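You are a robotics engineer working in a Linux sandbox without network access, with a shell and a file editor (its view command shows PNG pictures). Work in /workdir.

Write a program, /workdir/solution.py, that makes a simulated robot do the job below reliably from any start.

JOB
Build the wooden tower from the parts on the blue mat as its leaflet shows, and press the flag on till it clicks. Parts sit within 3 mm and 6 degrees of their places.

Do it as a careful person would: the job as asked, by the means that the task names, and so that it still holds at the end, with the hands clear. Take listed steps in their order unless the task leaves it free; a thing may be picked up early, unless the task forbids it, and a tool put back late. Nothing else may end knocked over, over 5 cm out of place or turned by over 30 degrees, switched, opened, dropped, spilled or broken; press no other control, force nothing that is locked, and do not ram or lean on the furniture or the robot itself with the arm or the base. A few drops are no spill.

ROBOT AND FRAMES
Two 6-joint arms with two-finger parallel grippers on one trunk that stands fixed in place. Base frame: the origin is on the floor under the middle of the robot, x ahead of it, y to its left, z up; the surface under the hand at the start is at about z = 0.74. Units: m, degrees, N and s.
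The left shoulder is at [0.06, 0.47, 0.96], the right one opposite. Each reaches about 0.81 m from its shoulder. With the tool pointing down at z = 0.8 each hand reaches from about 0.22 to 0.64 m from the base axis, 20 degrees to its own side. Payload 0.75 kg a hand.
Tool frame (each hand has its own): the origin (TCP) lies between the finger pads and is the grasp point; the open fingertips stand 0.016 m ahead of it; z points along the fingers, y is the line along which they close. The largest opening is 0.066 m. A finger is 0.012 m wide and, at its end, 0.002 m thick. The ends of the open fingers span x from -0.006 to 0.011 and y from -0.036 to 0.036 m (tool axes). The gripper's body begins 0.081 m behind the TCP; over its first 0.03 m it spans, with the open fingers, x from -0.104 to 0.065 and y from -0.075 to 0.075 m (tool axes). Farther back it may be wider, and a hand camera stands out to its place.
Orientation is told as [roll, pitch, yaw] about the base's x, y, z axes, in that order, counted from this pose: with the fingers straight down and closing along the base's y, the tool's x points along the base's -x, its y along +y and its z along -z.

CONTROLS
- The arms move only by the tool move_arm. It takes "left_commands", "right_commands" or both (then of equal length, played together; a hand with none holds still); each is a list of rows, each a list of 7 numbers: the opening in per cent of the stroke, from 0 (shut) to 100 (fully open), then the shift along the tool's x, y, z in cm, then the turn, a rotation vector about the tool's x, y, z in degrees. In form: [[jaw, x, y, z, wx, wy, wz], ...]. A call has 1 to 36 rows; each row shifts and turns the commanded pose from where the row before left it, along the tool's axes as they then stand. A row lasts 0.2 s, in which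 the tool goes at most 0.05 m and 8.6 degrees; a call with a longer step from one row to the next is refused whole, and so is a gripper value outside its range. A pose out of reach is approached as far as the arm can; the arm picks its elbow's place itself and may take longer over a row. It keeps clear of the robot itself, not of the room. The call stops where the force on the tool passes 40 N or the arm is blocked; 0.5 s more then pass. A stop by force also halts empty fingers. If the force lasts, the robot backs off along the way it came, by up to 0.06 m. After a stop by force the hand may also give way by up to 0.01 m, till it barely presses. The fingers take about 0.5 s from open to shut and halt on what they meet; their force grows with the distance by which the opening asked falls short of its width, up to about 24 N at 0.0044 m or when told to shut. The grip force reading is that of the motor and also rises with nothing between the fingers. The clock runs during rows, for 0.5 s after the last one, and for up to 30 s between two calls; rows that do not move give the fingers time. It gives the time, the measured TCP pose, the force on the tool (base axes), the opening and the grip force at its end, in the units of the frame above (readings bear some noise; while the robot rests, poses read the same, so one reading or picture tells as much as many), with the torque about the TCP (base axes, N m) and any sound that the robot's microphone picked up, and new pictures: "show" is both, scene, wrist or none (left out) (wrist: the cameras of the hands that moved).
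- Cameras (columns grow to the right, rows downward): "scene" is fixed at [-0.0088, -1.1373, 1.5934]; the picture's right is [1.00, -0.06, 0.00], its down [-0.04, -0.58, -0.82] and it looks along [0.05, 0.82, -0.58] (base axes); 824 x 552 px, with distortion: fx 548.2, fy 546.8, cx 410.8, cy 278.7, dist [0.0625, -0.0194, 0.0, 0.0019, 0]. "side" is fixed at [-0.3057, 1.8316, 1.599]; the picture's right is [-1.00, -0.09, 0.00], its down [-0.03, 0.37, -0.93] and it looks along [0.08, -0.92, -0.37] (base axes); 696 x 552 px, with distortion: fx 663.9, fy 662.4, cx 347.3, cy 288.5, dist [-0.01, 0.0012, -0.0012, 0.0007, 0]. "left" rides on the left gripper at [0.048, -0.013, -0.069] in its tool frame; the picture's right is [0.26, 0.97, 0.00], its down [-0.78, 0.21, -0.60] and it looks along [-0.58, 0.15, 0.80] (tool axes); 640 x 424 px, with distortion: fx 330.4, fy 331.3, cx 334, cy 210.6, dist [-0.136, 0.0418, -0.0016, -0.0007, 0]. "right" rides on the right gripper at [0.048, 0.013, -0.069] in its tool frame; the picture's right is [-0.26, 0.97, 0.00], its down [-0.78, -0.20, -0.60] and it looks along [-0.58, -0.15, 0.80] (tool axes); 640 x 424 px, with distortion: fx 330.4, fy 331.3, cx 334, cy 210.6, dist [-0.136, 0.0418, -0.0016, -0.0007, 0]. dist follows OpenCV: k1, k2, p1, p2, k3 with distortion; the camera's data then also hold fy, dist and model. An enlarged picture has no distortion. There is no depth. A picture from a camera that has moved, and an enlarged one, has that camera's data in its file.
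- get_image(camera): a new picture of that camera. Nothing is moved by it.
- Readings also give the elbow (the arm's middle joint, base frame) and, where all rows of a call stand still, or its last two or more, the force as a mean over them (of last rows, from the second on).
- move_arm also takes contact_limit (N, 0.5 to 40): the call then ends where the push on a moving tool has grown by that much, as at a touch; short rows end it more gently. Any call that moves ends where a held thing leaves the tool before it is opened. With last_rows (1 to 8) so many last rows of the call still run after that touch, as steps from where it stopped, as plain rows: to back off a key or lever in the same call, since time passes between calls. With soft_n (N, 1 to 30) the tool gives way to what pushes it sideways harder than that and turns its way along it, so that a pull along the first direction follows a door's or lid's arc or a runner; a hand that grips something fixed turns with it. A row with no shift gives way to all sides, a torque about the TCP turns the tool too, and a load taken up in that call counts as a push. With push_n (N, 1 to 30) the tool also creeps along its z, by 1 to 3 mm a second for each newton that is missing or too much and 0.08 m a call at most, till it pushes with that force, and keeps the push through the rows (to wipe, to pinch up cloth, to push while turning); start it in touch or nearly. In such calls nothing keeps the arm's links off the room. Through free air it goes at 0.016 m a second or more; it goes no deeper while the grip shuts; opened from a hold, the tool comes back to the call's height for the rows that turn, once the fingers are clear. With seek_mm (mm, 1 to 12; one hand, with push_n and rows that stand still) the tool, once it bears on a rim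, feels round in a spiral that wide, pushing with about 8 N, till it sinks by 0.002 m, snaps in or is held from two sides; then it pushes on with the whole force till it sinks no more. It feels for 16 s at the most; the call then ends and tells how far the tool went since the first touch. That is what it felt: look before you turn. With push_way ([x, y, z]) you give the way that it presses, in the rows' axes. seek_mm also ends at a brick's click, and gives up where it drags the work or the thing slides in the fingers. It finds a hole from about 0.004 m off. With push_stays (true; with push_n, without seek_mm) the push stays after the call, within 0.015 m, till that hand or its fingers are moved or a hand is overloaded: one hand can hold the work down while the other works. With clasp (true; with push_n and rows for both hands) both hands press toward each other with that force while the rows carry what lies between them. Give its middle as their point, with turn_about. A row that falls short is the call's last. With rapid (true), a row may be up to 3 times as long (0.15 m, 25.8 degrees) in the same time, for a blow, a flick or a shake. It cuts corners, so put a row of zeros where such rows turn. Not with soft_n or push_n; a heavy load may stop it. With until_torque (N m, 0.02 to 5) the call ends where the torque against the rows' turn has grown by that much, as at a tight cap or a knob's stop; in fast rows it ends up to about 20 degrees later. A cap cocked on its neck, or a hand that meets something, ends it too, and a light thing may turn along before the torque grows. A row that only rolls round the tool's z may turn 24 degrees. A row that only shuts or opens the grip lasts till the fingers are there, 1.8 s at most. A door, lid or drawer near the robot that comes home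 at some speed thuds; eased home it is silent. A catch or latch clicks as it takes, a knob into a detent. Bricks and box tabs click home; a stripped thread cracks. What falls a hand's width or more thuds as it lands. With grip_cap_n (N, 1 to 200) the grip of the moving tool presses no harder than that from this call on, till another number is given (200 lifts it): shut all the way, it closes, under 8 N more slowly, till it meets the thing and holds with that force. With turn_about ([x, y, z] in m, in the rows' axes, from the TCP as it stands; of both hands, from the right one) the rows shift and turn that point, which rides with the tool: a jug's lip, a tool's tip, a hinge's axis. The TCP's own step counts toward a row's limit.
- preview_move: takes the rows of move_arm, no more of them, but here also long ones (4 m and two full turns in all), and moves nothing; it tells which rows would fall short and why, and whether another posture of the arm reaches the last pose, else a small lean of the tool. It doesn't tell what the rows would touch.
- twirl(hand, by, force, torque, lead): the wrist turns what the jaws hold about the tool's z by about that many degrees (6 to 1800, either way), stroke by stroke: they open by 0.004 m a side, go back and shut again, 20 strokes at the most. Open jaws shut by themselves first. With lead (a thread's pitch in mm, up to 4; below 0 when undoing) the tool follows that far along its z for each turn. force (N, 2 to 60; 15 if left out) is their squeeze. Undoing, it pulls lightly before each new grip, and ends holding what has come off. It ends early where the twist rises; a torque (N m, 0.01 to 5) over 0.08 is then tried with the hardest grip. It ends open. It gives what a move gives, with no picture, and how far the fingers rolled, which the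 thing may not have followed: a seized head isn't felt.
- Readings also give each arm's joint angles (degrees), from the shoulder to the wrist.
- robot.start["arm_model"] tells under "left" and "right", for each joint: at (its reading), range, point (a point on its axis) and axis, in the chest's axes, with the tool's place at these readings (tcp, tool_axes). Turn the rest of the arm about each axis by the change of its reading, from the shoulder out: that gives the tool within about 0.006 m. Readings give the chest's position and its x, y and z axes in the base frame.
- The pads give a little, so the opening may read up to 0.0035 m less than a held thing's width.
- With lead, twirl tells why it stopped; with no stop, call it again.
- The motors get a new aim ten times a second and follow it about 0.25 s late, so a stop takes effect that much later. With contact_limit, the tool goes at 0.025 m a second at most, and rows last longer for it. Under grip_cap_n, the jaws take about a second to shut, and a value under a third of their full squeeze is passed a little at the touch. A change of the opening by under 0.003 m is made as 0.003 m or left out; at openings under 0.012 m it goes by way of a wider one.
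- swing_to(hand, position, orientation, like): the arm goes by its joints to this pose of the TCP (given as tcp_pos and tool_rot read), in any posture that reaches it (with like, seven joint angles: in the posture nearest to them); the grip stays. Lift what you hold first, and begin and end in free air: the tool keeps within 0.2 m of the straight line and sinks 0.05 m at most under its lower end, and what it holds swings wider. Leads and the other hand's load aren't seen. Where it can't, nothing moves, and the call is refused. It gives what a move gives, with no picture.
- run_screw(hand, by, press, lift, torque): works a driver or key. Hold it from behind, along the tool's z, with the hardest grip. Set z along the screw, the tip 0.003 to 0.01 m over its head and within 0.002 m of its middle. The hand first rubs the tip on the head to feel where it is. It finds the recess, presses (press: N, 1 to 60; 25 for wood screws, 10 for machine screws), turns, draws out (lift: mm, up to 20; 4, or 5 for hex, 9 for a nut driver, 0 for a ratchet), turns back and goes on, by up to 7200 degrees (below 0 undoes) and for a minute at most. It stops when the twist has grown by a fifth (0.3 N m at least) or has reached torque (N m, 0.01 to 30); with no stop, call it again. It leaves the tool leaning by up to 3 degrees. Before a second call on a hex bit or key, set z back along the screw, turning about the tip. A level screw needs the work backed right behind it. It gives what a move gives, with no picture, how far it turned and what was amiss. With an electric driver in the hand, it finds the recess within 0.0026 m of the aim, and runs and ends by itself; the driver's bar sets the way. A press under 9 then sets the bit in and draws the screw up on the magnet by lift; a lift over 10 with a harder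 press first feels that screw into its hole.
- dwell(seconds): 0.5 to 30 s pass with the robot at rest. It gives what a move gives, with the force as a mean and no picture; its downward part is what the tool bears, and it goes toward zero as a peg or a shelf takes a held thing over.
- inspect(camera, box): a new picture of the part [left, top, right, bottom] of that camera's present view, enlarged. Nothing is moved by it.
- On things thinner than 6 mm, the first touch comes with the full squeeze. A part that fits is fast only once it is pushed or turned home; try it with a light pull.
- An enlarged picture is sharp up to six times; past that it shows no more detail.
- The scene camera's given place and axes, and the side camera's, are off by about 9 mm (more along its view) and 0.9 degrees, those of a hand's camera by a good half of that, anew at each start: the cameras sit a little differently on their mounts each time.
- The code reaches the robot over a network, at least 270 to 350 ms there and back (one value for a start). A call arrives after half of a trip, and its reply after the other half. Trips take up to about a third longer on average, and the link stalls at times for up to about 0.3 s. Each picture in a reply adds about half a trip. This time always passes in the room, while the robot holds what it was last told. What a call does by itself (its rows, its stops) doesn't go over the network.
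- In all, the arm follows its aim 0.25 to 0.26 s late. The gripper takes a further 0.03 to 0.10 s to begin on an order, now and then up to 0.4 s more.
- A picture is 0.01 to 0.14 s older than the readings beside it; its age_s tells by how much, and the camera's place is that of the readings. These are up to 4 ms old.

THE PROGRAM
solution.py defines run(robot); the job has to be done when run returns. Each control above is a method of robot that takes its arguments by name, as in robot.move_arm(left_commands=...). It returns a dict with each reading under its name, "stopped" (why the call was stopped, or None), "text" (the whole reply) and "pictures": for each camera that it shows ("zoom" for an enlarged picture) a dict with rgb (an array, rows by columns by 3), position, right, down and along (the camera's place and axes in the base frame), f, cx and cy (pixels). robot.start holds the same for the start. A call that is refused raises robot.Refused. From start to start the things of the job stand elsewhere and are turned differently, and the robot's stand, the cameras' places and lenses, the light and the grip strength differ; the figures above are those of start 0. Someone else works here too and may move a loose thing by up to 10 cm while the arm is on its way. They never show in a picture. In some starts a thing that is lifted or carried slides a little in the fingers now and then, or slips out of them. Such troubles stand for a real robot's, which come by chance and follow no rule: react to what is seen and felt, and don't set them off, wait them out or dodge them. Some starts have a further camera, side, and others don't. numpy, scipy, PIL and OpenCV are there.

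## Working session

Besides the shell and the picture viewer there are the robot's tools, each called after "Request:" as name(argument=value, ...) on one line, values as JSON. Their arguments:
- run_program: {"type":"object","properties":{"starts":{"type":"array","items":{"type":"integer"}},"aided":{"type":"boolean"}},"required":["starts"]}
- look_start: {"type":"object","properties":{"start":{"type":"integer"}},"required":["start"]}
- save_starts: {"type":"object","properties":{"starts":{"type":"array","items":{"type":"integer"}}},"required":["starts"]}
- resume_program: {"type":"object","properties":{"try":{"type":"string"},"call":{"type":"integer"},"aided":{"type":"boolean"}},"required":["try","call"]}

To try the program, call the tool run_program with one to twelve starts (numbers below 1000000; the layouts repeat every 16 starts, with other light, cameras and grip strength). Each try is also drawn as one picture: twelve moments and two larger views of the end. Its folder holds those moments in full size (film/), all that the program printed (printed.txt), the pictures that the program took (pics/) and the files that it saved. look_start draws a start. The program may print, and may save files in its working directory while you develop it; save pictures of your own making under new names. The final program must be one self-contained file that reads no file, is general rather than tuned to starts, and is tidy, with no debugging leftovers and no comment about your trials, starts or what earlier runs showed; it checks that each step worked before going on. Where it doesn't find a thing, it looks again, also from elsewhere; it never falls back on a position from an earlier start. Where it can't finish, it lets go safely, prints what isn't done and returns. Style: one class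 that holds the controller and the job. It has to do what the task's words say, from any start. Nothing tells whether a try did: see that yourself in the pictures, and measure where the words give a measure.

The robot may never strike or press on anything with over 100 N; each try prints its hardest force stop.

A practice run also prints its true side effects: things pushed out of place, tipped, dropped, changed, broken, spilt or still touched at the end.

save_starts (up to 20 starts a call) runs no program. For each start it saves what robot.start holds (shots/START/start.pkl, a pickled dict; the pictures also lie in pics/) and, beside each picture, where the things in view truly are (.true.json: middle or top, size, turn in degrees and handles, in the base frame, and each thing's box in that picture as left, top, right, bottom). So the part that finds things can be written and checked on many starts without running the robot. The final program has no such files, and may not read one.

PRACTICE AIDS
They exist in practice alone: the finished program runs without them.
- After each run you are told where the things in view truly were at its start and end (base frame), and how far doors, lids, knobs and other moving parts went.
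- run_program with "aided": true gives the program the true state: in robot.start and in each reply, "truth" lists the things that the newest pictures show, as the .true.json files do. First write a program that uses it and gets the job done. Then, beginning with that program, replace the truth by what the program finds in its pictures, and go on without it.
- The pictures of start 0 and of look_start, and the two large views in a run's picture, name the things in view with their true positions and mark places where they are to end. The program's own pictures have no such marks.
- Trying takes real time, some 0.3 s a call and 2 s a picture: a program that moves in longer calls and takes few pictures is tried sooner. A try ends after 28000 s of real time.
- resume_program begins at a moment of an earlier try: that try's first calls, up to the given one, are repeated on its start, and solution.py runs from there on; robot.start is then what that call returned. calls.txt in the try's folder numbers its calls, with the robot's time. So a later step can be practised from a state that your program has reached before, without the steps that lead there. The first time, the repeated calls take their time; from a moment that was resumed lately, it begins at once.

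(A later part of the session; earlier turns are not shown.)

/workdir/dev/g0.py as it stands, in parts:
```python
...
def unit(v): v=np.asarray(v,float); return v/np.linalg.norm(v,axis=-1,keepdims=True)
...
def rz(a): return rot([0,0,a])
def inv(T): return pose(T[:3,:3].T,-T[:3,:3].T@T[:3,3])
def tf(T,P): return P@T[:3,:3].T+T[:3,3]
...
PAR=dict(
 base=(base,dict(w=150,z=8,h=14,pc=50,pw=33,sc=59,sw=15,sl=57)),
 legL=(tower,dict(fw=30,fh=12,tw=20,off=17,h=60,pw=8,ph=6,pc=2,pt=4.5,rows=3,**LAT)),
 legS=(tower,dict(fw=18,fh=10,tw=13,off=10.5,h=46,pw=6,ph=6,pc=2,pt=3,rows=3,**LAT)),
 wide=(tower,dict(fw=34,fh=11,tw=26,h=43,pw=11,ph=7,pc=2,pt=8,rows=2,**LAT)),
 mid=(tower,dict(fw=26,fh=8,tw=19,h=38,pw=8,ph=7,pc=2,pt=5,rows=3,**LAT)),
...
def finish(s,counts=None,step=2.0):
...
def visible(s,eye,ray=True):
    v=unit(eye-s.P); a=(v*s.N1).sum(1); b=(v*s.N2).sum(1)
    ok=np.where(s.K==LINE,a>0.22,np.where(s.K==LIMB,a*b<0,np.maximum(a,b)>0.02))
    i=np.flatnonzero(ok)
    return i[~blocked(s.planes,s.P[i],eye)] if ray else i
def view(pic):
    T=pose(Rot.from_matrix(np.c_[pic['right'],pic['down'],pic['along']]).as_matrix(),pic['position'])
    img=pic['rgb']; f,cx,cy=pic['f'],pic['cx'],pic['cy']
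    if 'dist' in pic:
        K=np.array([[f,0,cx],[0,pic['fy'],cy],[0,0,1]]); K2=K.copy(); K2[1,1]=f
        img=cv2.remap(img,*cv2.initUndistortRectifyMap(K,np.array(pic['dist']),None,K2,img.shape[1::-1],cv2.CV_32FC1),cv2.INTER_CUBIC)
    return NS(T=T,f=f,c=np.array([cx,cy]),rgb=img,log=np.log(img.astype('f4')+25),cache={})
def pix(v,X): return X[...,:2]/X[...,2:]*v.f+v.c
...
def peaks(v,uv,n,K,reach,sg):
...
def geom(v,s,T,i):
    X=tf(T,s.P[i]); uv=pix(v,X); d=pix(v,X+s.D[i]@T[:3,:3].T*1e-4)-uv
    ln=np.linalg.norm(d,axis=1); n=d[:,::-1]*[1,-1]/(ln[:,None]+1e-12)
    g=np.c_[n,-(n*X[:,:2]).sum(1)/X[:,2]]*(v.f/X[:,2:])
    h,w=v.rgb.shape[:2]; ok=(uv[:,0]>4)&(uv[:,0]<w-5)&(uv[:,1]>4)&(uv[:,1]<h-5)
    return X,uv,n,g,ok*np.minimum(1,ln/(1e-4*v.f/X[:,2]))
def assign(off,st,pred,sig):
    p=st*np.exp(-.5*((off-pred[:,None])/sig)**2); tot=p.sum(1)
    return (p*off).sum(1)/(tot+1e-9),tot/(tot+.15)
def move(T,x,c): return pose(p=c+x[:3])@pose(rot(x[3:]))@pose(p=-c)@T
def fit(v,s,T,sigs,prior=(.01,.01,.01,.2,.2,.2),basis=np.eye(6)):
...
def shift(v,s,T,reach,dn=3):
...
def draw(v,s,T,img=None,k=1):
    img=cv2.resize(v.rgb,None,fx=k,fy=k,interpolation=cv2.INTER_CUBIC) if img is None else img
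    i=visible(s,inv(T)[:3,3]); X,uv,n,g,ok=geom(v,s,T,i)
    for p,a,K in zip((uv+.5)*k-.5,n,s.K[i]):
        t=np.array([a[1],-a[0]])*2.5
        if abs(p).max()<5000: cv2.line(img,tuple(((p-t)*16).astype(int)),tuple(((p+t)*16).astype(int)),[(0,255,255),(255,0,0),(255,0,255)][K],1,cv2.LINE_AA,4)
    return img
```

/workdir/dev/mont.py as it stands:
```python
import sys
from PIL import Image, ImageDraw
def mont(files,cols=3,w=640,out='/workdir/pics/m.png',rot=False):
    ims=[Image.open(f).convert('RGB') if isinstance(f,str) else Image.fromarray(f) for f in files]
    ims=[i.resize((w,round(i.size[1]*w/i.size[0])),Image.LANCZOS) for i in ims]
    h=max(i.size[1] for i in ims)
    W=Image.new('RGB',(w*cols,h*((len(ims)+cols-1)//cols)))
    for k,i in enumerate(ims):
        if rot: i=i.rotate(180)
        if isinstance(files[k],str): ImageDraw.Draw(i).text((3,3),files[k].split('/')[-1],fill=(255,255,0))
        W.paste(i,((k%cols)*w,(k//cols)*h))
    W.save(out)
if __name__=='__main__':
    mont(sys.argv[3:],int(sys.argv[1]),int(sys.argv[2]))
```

View /workdir/pics/m.png

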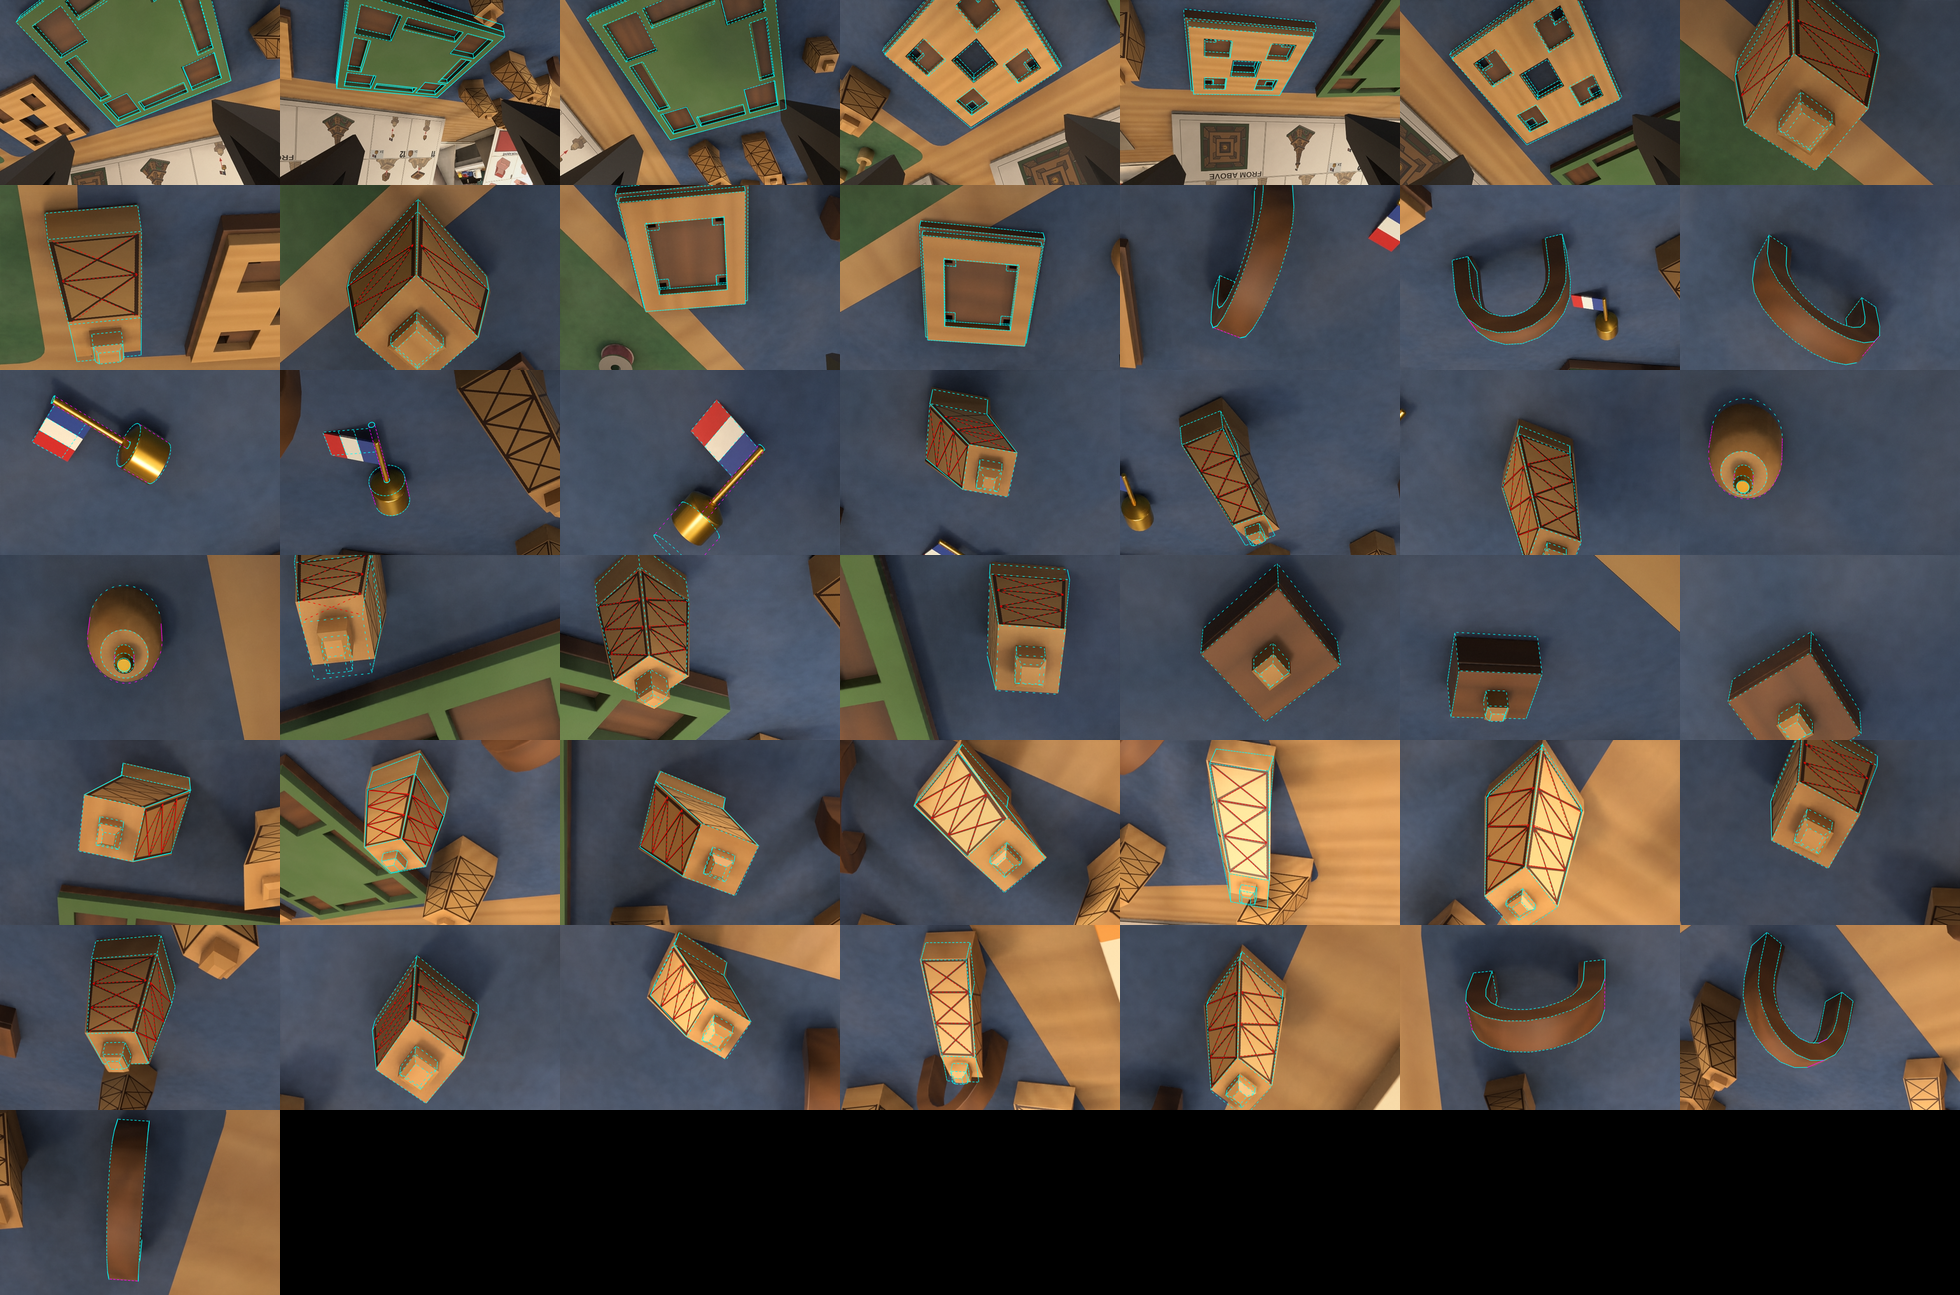

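```bash
cd /workdir/dev; cat > m1.py <<'E'
from g0 import *
import pickle,json,sys,os
from PIL import Image
from mont import mont
np.set_printoptions(suppress=True,linewidth=150)
L=pickle.load(open('../runs/004_start0/log.pkl','rb')); init=pickle.load(open('init.pkl','rb'))
def load(f):
    d=json.load(open(f+'.json')); d['rgb']=np.array(Image.open(f+'.png').convert('RGB')); return view(d)
SC=[load('../runs/003_start0/pics/%03d_zoom'%k) for k in (3,4,5,7,8,9,10)]
if os.path.exists('par.json'):
    for k,p in json.load(open('par.json')).items(): PAR[k][1].update(p)
FIX=dict(base=['w'],legL=[],legS=[],wide=['fw'],deckL=['w'],deckS=['w'],arch=['ro'],flag=['t'])
def bundle(name,obs,sigs,fix=()):
    fn,P=PAR[name]; keys=[k for k in P if k not in FIX.get(name,[])+['rows','n']+list(fix)]
    step=2 if name in('base','deckL') else .8; P0=dict(P)
    for sig in sigs:
        s=finish(fn(P),step=step); dP=[]
        for k in keys:
            h=1e-3; dP.append((finish(fn({**P,k:P[k]+h}),s.counts).P-s.P)/h)
        dP=np.stack(dP,-1); m=len(keys); n_=m+6*len(obs); pre=[]
        for j,o in enumerate(obs):
            v,T=o[:2]; i=visible(s,inv(T)[:3,3]); X,uv,n,g,ok=geom(v,s,T,i); c=tf(T,s.c); sg=sig*(.4 if o[2] else 1); sg=max(sg,.8)
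            off,st=peaks(v,uv,n,s.K[i],3*sg,1.2 if sg<4 else 2.4); J=np.zeros((len(i),n_))
            J[:,:m]=np.einsum('ij,ijk->ik',g@T[:3,:3],dP[i]); J[:,m+6*j:m+6*j+6]=np.c_[g,np.cross(X-c,g)]
            pre.append((off,st,J,ok,sg,c))
        x=np.zeros(n_)
        for it in range(6):
            H=np.zeros((n_,n_)); b=np.zeros(n_); q=[]
            H[:m,:m]=np.diag([1/(.01 if k in('u','v0','v1') else .1 if k=='out' else 1)**2 for k in keys])
            for j,(off,st,J,ok,sg,c) in enumerate(pre):
                d,w=assign(off,st,J@x,sg); q.append((assign(off,st,J@x,1.)[1]*ok).sum()/(ok.sum()+1e-9)); w=w*ok/sg**2*.2; H+=(J.T*w)@J; b+=(J.T*w)@d; a=m+6*j
                H[a:a+6,a:a+6]+=np.diag(1/np.array([.01]*3+[.1]*3)**2)
                v,T=obs[j][:2]
                if obs[j][2]:
                    r=np.zeros(n_); r[a:a+3]=unit(c); H+=np.outer(r,r)/.002**2; b+=r*(obs[j][2]-np.linalg.norm(c))/.002**2
                    if name!='flag':
                        e=np.cross(T[:3,2],v.T[2,:3])
                        for ax in v.T[:2,:3]:
                            r=np.zeros(n_); r[a+3:a+6]=ax; H+=np.outer(r,r)/.01**2; b+=r*(e@ax)/.01**2
            x=np.linalg.solve(H,b)
        for k,d in zip(keys,x): P[k]+=d
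        for j,o in enumerate(obs): o[1]=move(o[1],x[m+6*j:m+6*j+6],pre[j][5])
    sd=np.sqrt(np.diag(np.linalg.inv(H)))[:m]
    print(name,' '.join('%s=%.*f(%.2f)'%(k,3 if k in('u','v0','v1') else 2,P[k],e) for k,e in zip(keys,sd)),'\n   q',np.round(q,2))
    return finish(fn(P),step=step*2)
if __name__=='__main__':
  ALL=pickle.load(open('obs.pkl','rb')) if os.path.exists('obs.pkl') else {}
  ims=[]
  for name in sys.argv[1:] or PAR:
    js=[j for j,o in enumerate(init) if o[0]==name]
    obs=[[view(L[j][3]['pictures']['zoom']),ALL.get((name,j),init[j][2]),0] for j in js]
    bundle(name,obs,[8,8,6,6,4,4,3,3],fix=[k for k in ('fw','d','w') if name not in('legL','legS') or 1])
    s=finish(PAR[name][0](PAR[name][1]),step=1.5)
    for inst in sorted(set(init[j][1] for j in js)):
        Ws=[o[0].T@o[1] for o,j in zip(obs,js) if init[j][1]==inst]; W=Ws[0].copy(); W[:3,3]=np.mean([w[:3,3] for w in Ws],0)
        yaw=np.arctan2(W[1,0],W[0,0])+.06
        if name!='flag': W[:3,:3]=rz(yaw); W[2,3]=.74
        else: W[:3,:3]=rz(.07)@W[:3,:3]; W[2,3]=.746
        cand=[]
        for v in SC:
            T=inv(v.T)@W; u=pix(v,tf(T,s.c))
            if -20<u[0]<844 and -20<u[1]<570:
                T,sc=shift(v,s,T,90,2); T,q=fit(v,s,T,[3,2,2,1.5],prior=(.01,.01,.001,.03,.03,.03)); cand.append((q*sc,v,T))
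        cand.sort(key=lambda a:-a[0])
        for q,v,T in cand[:1]:
            if q>.3: obs.append([v,T,np.linalg.norm(inv(v.T)@W@np.r_[s.c,1]-[0,0,0,1])])
    s=bundle(name,obs,[6,5,4,4,3,3,2,2,1.5,1.5])
    for o,j in zip(obs,js): ALL[name,j]=o[1]
    print('   size',((s.V.max(0)-s.V.min(0))*1000).round(1),[ (o[0].T@o[1])[2,3].round(3) for o in obs])
    ims.append(draw(obs[1][0],s,obs[1][1]))
  json.dump({k:v[1] for k,v in PAR.items()},open('par.json','w')); pickle.dump(ALL,open('obs.pkl','wb'))
  mont(ims,3,640,rot=True)
E
time python3 m1.py >/dev/null; python3 m1.py | awk 'NR%5==3||NR%5==4||NR%5==0'
```

```text
base z=6.35(0.27) h=6.34(0.27) pc=49.01(0.06) pw=32.71(0.10) sc=60.00(0.06) sw=12.71(0.11) sl=54.72(0.24) 
   q [0.86 0.84 0.84]
   size [150.  150.    6.3] [np.float64(0.746), np.float64(0.751), np.float64(0.755)]
legL fw=31.17(0.09) fh=14.12(0.12) tw=21.56(0.08) off=14.59(0.10) h=58.28(0.19) pw=7.76(0.10) ph=4.32(0.09) pc=0.15(0.15) pt=7.87(0.10) u=0.050(0.00) v0=0.015(0.00) v1=0.985(0.00) out=-0.02(0.04) 
   q [0.81 0.8  0.82 0.8  0.77 0.77 0.68 0.74]
   size [41.  41.  62.6] [np.float64(0.743), np.float64(0.743), np.float64(0.747), np.float64(0.744), np.float64(0.742), np.float64(0.747), np.float64(0.726), np.float64(0.724)]
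legS fw=19.38(0.08) fh=12.52(0.12) tw=13.68(0.08) off=8.82(0.10) h=45.55(0.20) pw=6.82(0.09) ph=4.33(0.09) pc=0.12(0.14) pt=6.92(0.10) u=0.048(0.00) v0=0.022(0.00) v1=0.989(0.00) out=0.10(0.03) 
   q [0.82 0.77 0.8  0.82 0.62 0.78 0.72 0.76]
   size [25.3 25.3 49.9] [np.float64(0.744), np.float64(0.745), np.float64(0.749), np.float64(0.743), np.float64(0.741), np.float64(0.745), np.float64(0.731), np.float64(0.726)]
wide fh=12.27(0.12) tw=25.90(0.08) h=40.77(0.17) pw=11.94(0.09) ph=6.77(0.09) pc=0.14(0.14) pt=12.05(0.09) u=0.054(0.00) v0=0.013(0.00) v1=0.986(0.00) out=-0.01(0.04) 
   q [0.82 0.77 0.83 0.76]
   size [34.  34.  47.5] [np.float64(0.741), np.float64(0.744), np.float64(0.746), np.float64(0.729)]
mid fw=25.07(0.12) fh=8.87(0.13) tw=19.60(0.11) h=37.49(0.19) pw=8.82(0.10) ph=6.64(0.11) pc=0.14(0.16) pt=8.90(0.11) u=0.054(0.01) v0=0.013(0.00) v1=0.987(0.00) out=0.03(0.04) 
   q [0.82 0.8  0.8  0.74]
   size [25.1 25.1 44.1] [np.float64(0.742), np.float64(0.741), np.float64(0.745), np.float64(0.728)]
narrow fw=19.34(0.11) fh=8.82(0.14) tw=15.68(0.11) h=33.52(0.21) pw=6.85(0.10) ph=6.67(0.10) pc=0.14(0.15) pt=7.02(0.11) u=0.053(0.01) v0=0.016(0.00) v1=0.987(0.00) out=0.06(0.05) 
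   q [0.47 0.8  0.81 0.73]
   size [19.3 19.3 40.2] [np.float64(0.743), np.float64(0.746), np.float64(0.751), np.float64(0.729)]
deckL w2=94.97(0.12) z=10.77(0.12) h=10.79(0.12) hc=49.71(0.28) hw=0.03(0.47) pc=26.67(0.05) pw=20.40(0.07) cw=25.52(0.10) 
   q [0.73 0.74 0.77 0.71]
   size [100.  100.   10.8] [np.float64(0.742), np.float64(0.744), np.float64(0.748), np.float64(0.726)]
deckS w2=57.91(0.07) z=6.86(0.11) h=6.90(0.12) hc=28.94(0.07) hw=0.05(0.14) pw=37.55(0.07) 
   q [0.84 0.84 0.61]
   size [58.  58.   6.9] [np.float64(0.73), np.float64(0.736), np.float64(0.73)]
cabin w=25.17(0.14) h=11.41(0.11) pw=6.86(0.09) ph=5.89(0.10) pc=0.14(0.16) pt=6.99(0.11) 
   q [0.84 0.8  0.82 0.8 ]
   size [25.2 25.2 17.3] [np.float64(0.746), np.float64(0.747), np.float64(0.751), np.float64(0.731)]
dome d=18.66(0.18) z1=9.64(0.57) d2=16.77(0.38) z2=13.55(0.42) d3=11.82(0.16) h=16.57(0.27) pd=4.85(0.11) ph=5.86(0.21) pc=1.03(0.24) pt=3.19(0.14) 
   q [0.86 0.85 0.79]
   size [18.7 18.7 22.4] [np.float64(0.743), np.float64(0.749), np.float64(0.733)]
flag d=13.12(0.13) h=9.62(0.12) pd=-0.00(0.07) top=34.21(0.33) x0=0.90(0.14) x1=17.91(0.18) z0=21.79(0.23) z1=33.36(0.32) 
   q [0.73 0.52 0.75 0.65]
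   size [24.5 13.1 34.2] [np.float64(0.756), np.float64(0.755), np.float64(0.762), np.float64(0.74)]
arch ri=17.17(0.05) vo=27.34(0.23) vi=19.80(0.24) zc=15.76(0.22) t=11.67(0.06) 
   q [0.83 0.82 0.82 0.82 0.82 0.79 0.76 0.73]
   size [54.  11.7 43.1] [np.float64(0.74), np.float64(0.742), np.float64(0.745), np.float64(0.737), np.float64(0.738), np.float64(0.746), np.float64(0.729), np.float64(0.726)]
real	0m19.374s
user	0m29.892s
sys	0m0.651s
```

View /workdir/pics/m.png

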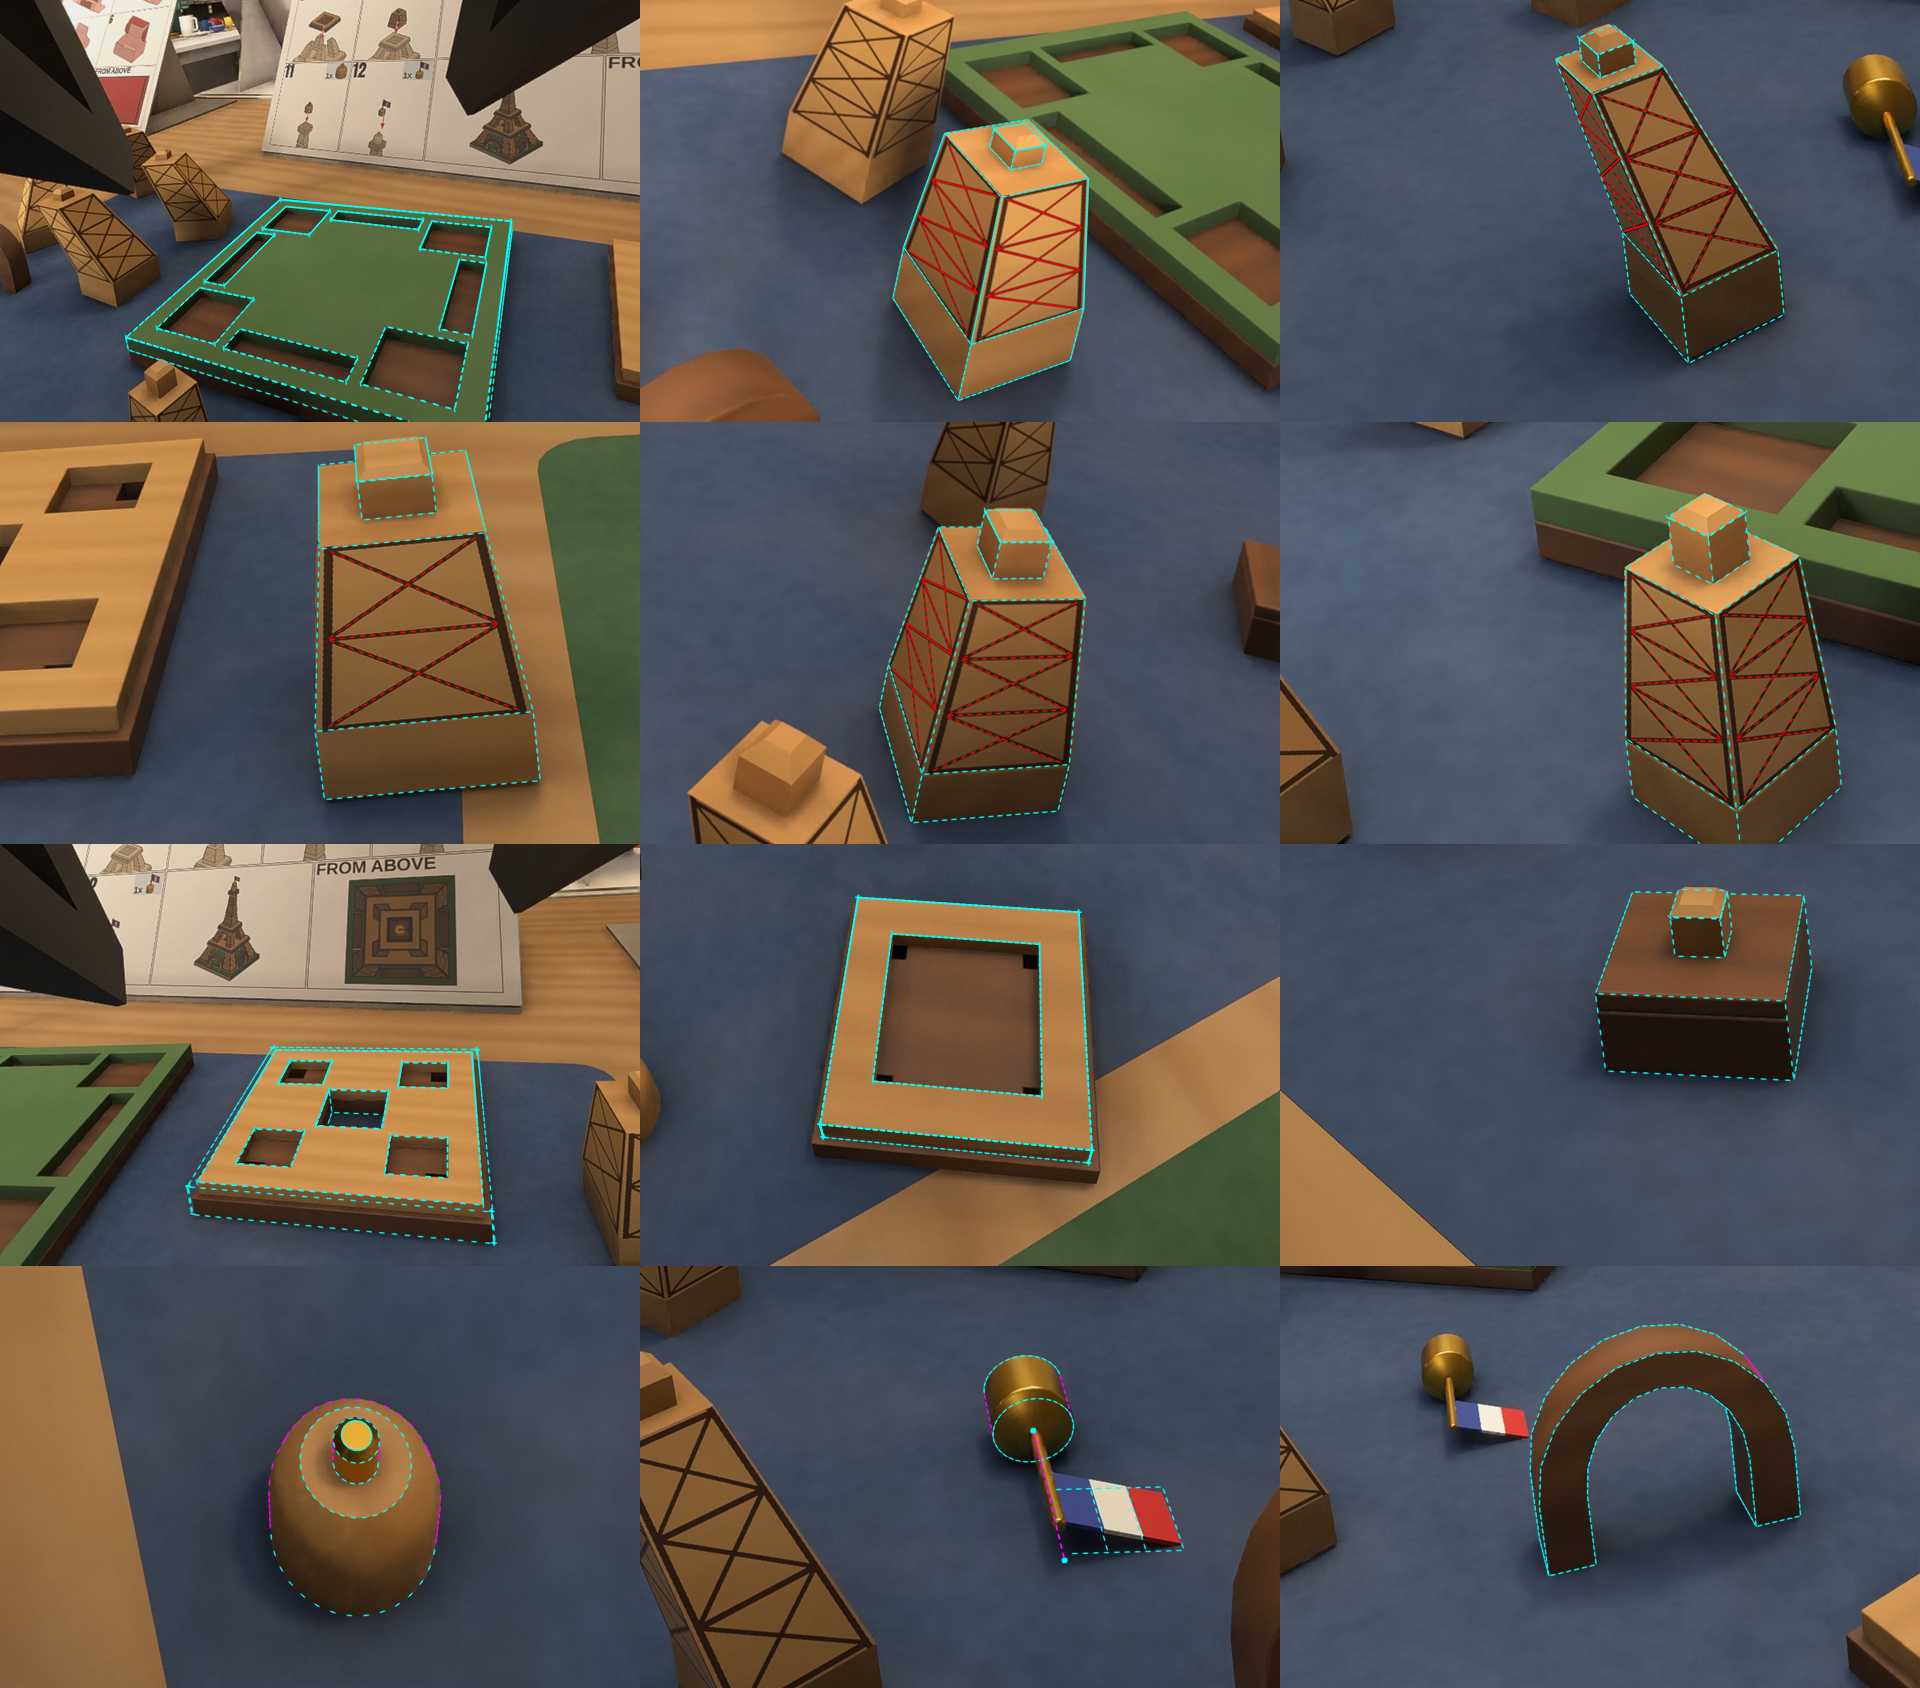

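```bash
cd /workdir/dev; cat > m2.py <<'E'
from m1 import *
import m1
L0=dict(u=.052,v0=.014,v1=.986,out=0.03)
G=dict(base=dict(w=150,z=8,h=14,pc=49,pw=33.4,sc=60,sw=13.4,sl=55.4),
 legL=dict(fw=32,fh=14.5,tw=22,off=15,h=60,pw=8,ph=6,pc=1.6,pt=4.8,**L0),
 legS=dict(fw=20,fh=13,tw=14,off=9,h=46,pw=7,ph=6,pc=1.6,pt=3.8,**L0),
 wide=dict(fw=34,fh=12,tw=26,h=41,pw=12,ph=8.5,pc=1.6,pt=8.8,**L0),
 mid=dict(fw=26,fh=9,tw=20,h=38.5,pw=9,ph=8.5,pc=1.6,pt=5.8,**L0),
 narrow=dict(fw=20,fh=9,tw=16,h=34.5,pw=7,ph=8.5,pc=1.6,pt=3.8,**L0),
 deckL=dict(w=100,w2=96,z=7,h=12,hc=34,hw=10,pc=27,pw=21.4,cw=26),
 deckS=dict(w=58,w2=55,z=7,h=12,hc=18,hw=9,pw=35.4),
 cabin=dict(w=26,h=12,pw=7,ph=7.6,pc=1.6,pt=3.8),
 dome=dict(d=19,z1=10,d2=17,z2=14,d3=12,h=17,pd=5,ph=6,pc=1,pt=3.2),
 flag=dict(d=13,h=10,pd=2,top=33,x0=1,x1=16,z0=22.5,z1=32.5,t=.6),
 arch=dict(ro=27,ri=17.2,vo=27.3,vi=19.8,zc=15.7,t=12))
FIX.update(base=['w'],legL=['fw'],legS=['fw'],mid=['fw'],narrow=['fw'],cabin=['w'],dome=['pd'],flag=['t','d'])
ims=[];res={}
for name in sys.argv[1:] or PAR:
    PAR[name][1].update(G[name]); s=finish(PAR[name][0](PAR[name][1]),step=1.5 if name not in('base','deckL') else 3)
    js=[j for j,o in enumerate(init) if o[0]==name]; obs=[]
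    old=pickle.load(open('obs.pkl','rb'))
    for j in js:
        v=view(L[j][3]['pictures']['zoom']); c=[]
        for T0 in (init[j][2],old[name,j]):
          for k in range(10 if name!='flag' else 60):
            T=move(T0,np.r_[unit(T0[:3,3])*np.random.randn()*.006,np.random.randn(3)*(.03 if name!='flag' else .12)]*(k>0),tf(T0,s.c))
            T=shift(v,s,T,30,2)[0]; c.append(fit(v,s,T,[4,3,2,2,1.5,1]))
        T,q=max(c,key=lambda a:a[1])
        if q>.5: obs.append([v,T,0]); res[name,j]=obs[-1]
    s=bundle(name,obs,[2.5,2,2,1.5,1.5,1.5,1,1,1])
    print('   ',[ (o[0].T@o[1])[2,3].round(3).item() for o in obs])
    ims.append(draw(obs[1][0],s,obs[1][1]))
json.dump({k:v[1] for k,v in PAR.items()},open('par.json','w'))
mont([ims[i] for i in (0,6,7,9,10,11)],3,640,rot=True)
E
time python3 m2.py
```

```text
base z=6.58(0.25) h=12.56(0.25) pc=49.04(0.05) pw=32.85(0.09) sc=60.05(0.05) sw=12.83(0.09) sl=54.86(0.20) 
   q [0.82 0.79 0.81]
    [0.74, 0.744, 0.748]
legL fh=14.12(0.10) tw=22.29(0.06) off=14.62(0.08) h=58.55(0.19) pw=8.02(0.06) ph=6.18(0.09) pc=1.93(0.11) pt=4.46(0.09) u=0.053(0.00) v0=0.009(0.00) v1=0.984(0.00) out=-0.11(0.03) 
   q [0.81 0.81 0.82 0.8  0.79 0.78]
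    [0.738, 0.74, 0.743, 0.739, 0.74, 0.743]
legS fh=12.19(0.10) tw=14.12(0.05) off=8.73(0.07) h=44.82(0.21) pw=7.03(0.05) ph=6.15(0.09) pc=1.90(0.10) pt=3.46(0.09) u=0.052(0.00) v0=0.009(0.00) v1=0.985(0.00) out=-0.04(0.02) 
   q [0.8  0.77 0.8  0.83 0.8  0.8 ]
    [0.742, 0.744, 0.748, 0.74, 0.74, 0.743]
wide fh=12.08(0.10) tw=26.11(0.07) h=40.70(0.16) pw=12.06(0.05) ph=8.06(0.07) pc=1.42(0.09) pt=9.22(0.07) u=0.051(0.00) v0=0.010(0.00) v1=0.985(0.00) out=-0.02(0.03) 
   q [0.81 0.78 0.83]
    [0.741, 0.744, 0.746]
mid fh=9.02(0.11) tw=20.29(0.08) h=38.27(0.20) pw=9.13(0.06) ph=8.15(0.09) pc=1.47(0.10) pt=6.30(0.09) u=0.053(0.00) v0=0.013(0.00) v1=0.986(0.00) out=0.01(0.03) 
   q [0.82 0.79 0.8 ]
    [0.736, 0.737, 0.74]
narrow fh=9.05(0.12) tw=16.21(0.07) h=34.30(0.21) pw=7.09(0.05) ph=8.15(0.08) pc=1.45(0.10) pt=4.26(0.08) u=0.050(0.00) v0=0.013(0.00) v1=0.987(0.00) out=0.02(0.04) 
   q [0.8  0.79 0.82]
    [0.74, 0.742, 0.746]
deckL w2=95.87(0.12) z=6.75(0.13) h=11.49(0.14) hc=35.32(0.17) hw=12.05(0.33) pc=26.97(0.05) pw=20.72(0.09) cw=25.89(0.12) 
   q [0.76 0.8  0.8 ]
    [0.738, 0.742, 0.746]
deckS w2=53.97(0.06) z=6.90(0.19) h=11.73(0.19) hc=18.31(0.45) hw=8.84(0.89) pw=34.99(0.06) 
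   q [0.8  0.79]
    [0.739, 0.745]
cabin h=11.80(0.09) pw=7.13(0.05) ph=7.20(0.08) pc=1.24(0.10) pt=4.71(0.08) 
   q [0.82 0.81 0.8 ]
    [0.74, 0.743, 0.746]
dome d=19.08(0.26) z1=9.62(0.47) d2=17.10(0.40) z2=13.71(0.43) d3=12.03(0.17) h=16.80(0.54) ph=6.02(0.26) pc=1.02(0.18) pt=3.25(0.10) 
   q [0.86 0.85]
    [0.739, 0.745]
flag h=9.47(0.10) pd=1.54(0.05) top=33.84(0.25) x0=0.99(0.10) x1=18.12(0.16) z0=21.74(0.17) z1=33.01(0.24) 
   q [0.72 0.77 0.66]
    [0.758, 0.757, 0.769]
arch ri=17.15(0.04) vo=27.15(0.20) vi=19.53(0.21) zc=16.22(0.18) t=11.77(0.05) 
   q [0.83 0.82 0.83 0.83 0.82 0.8 ]
    [0.739, 0.741, 0.744, 0.737, 0.737, 0.744]
real	0m41.125s
user	0m47.536s
sys	0m1.886s
```

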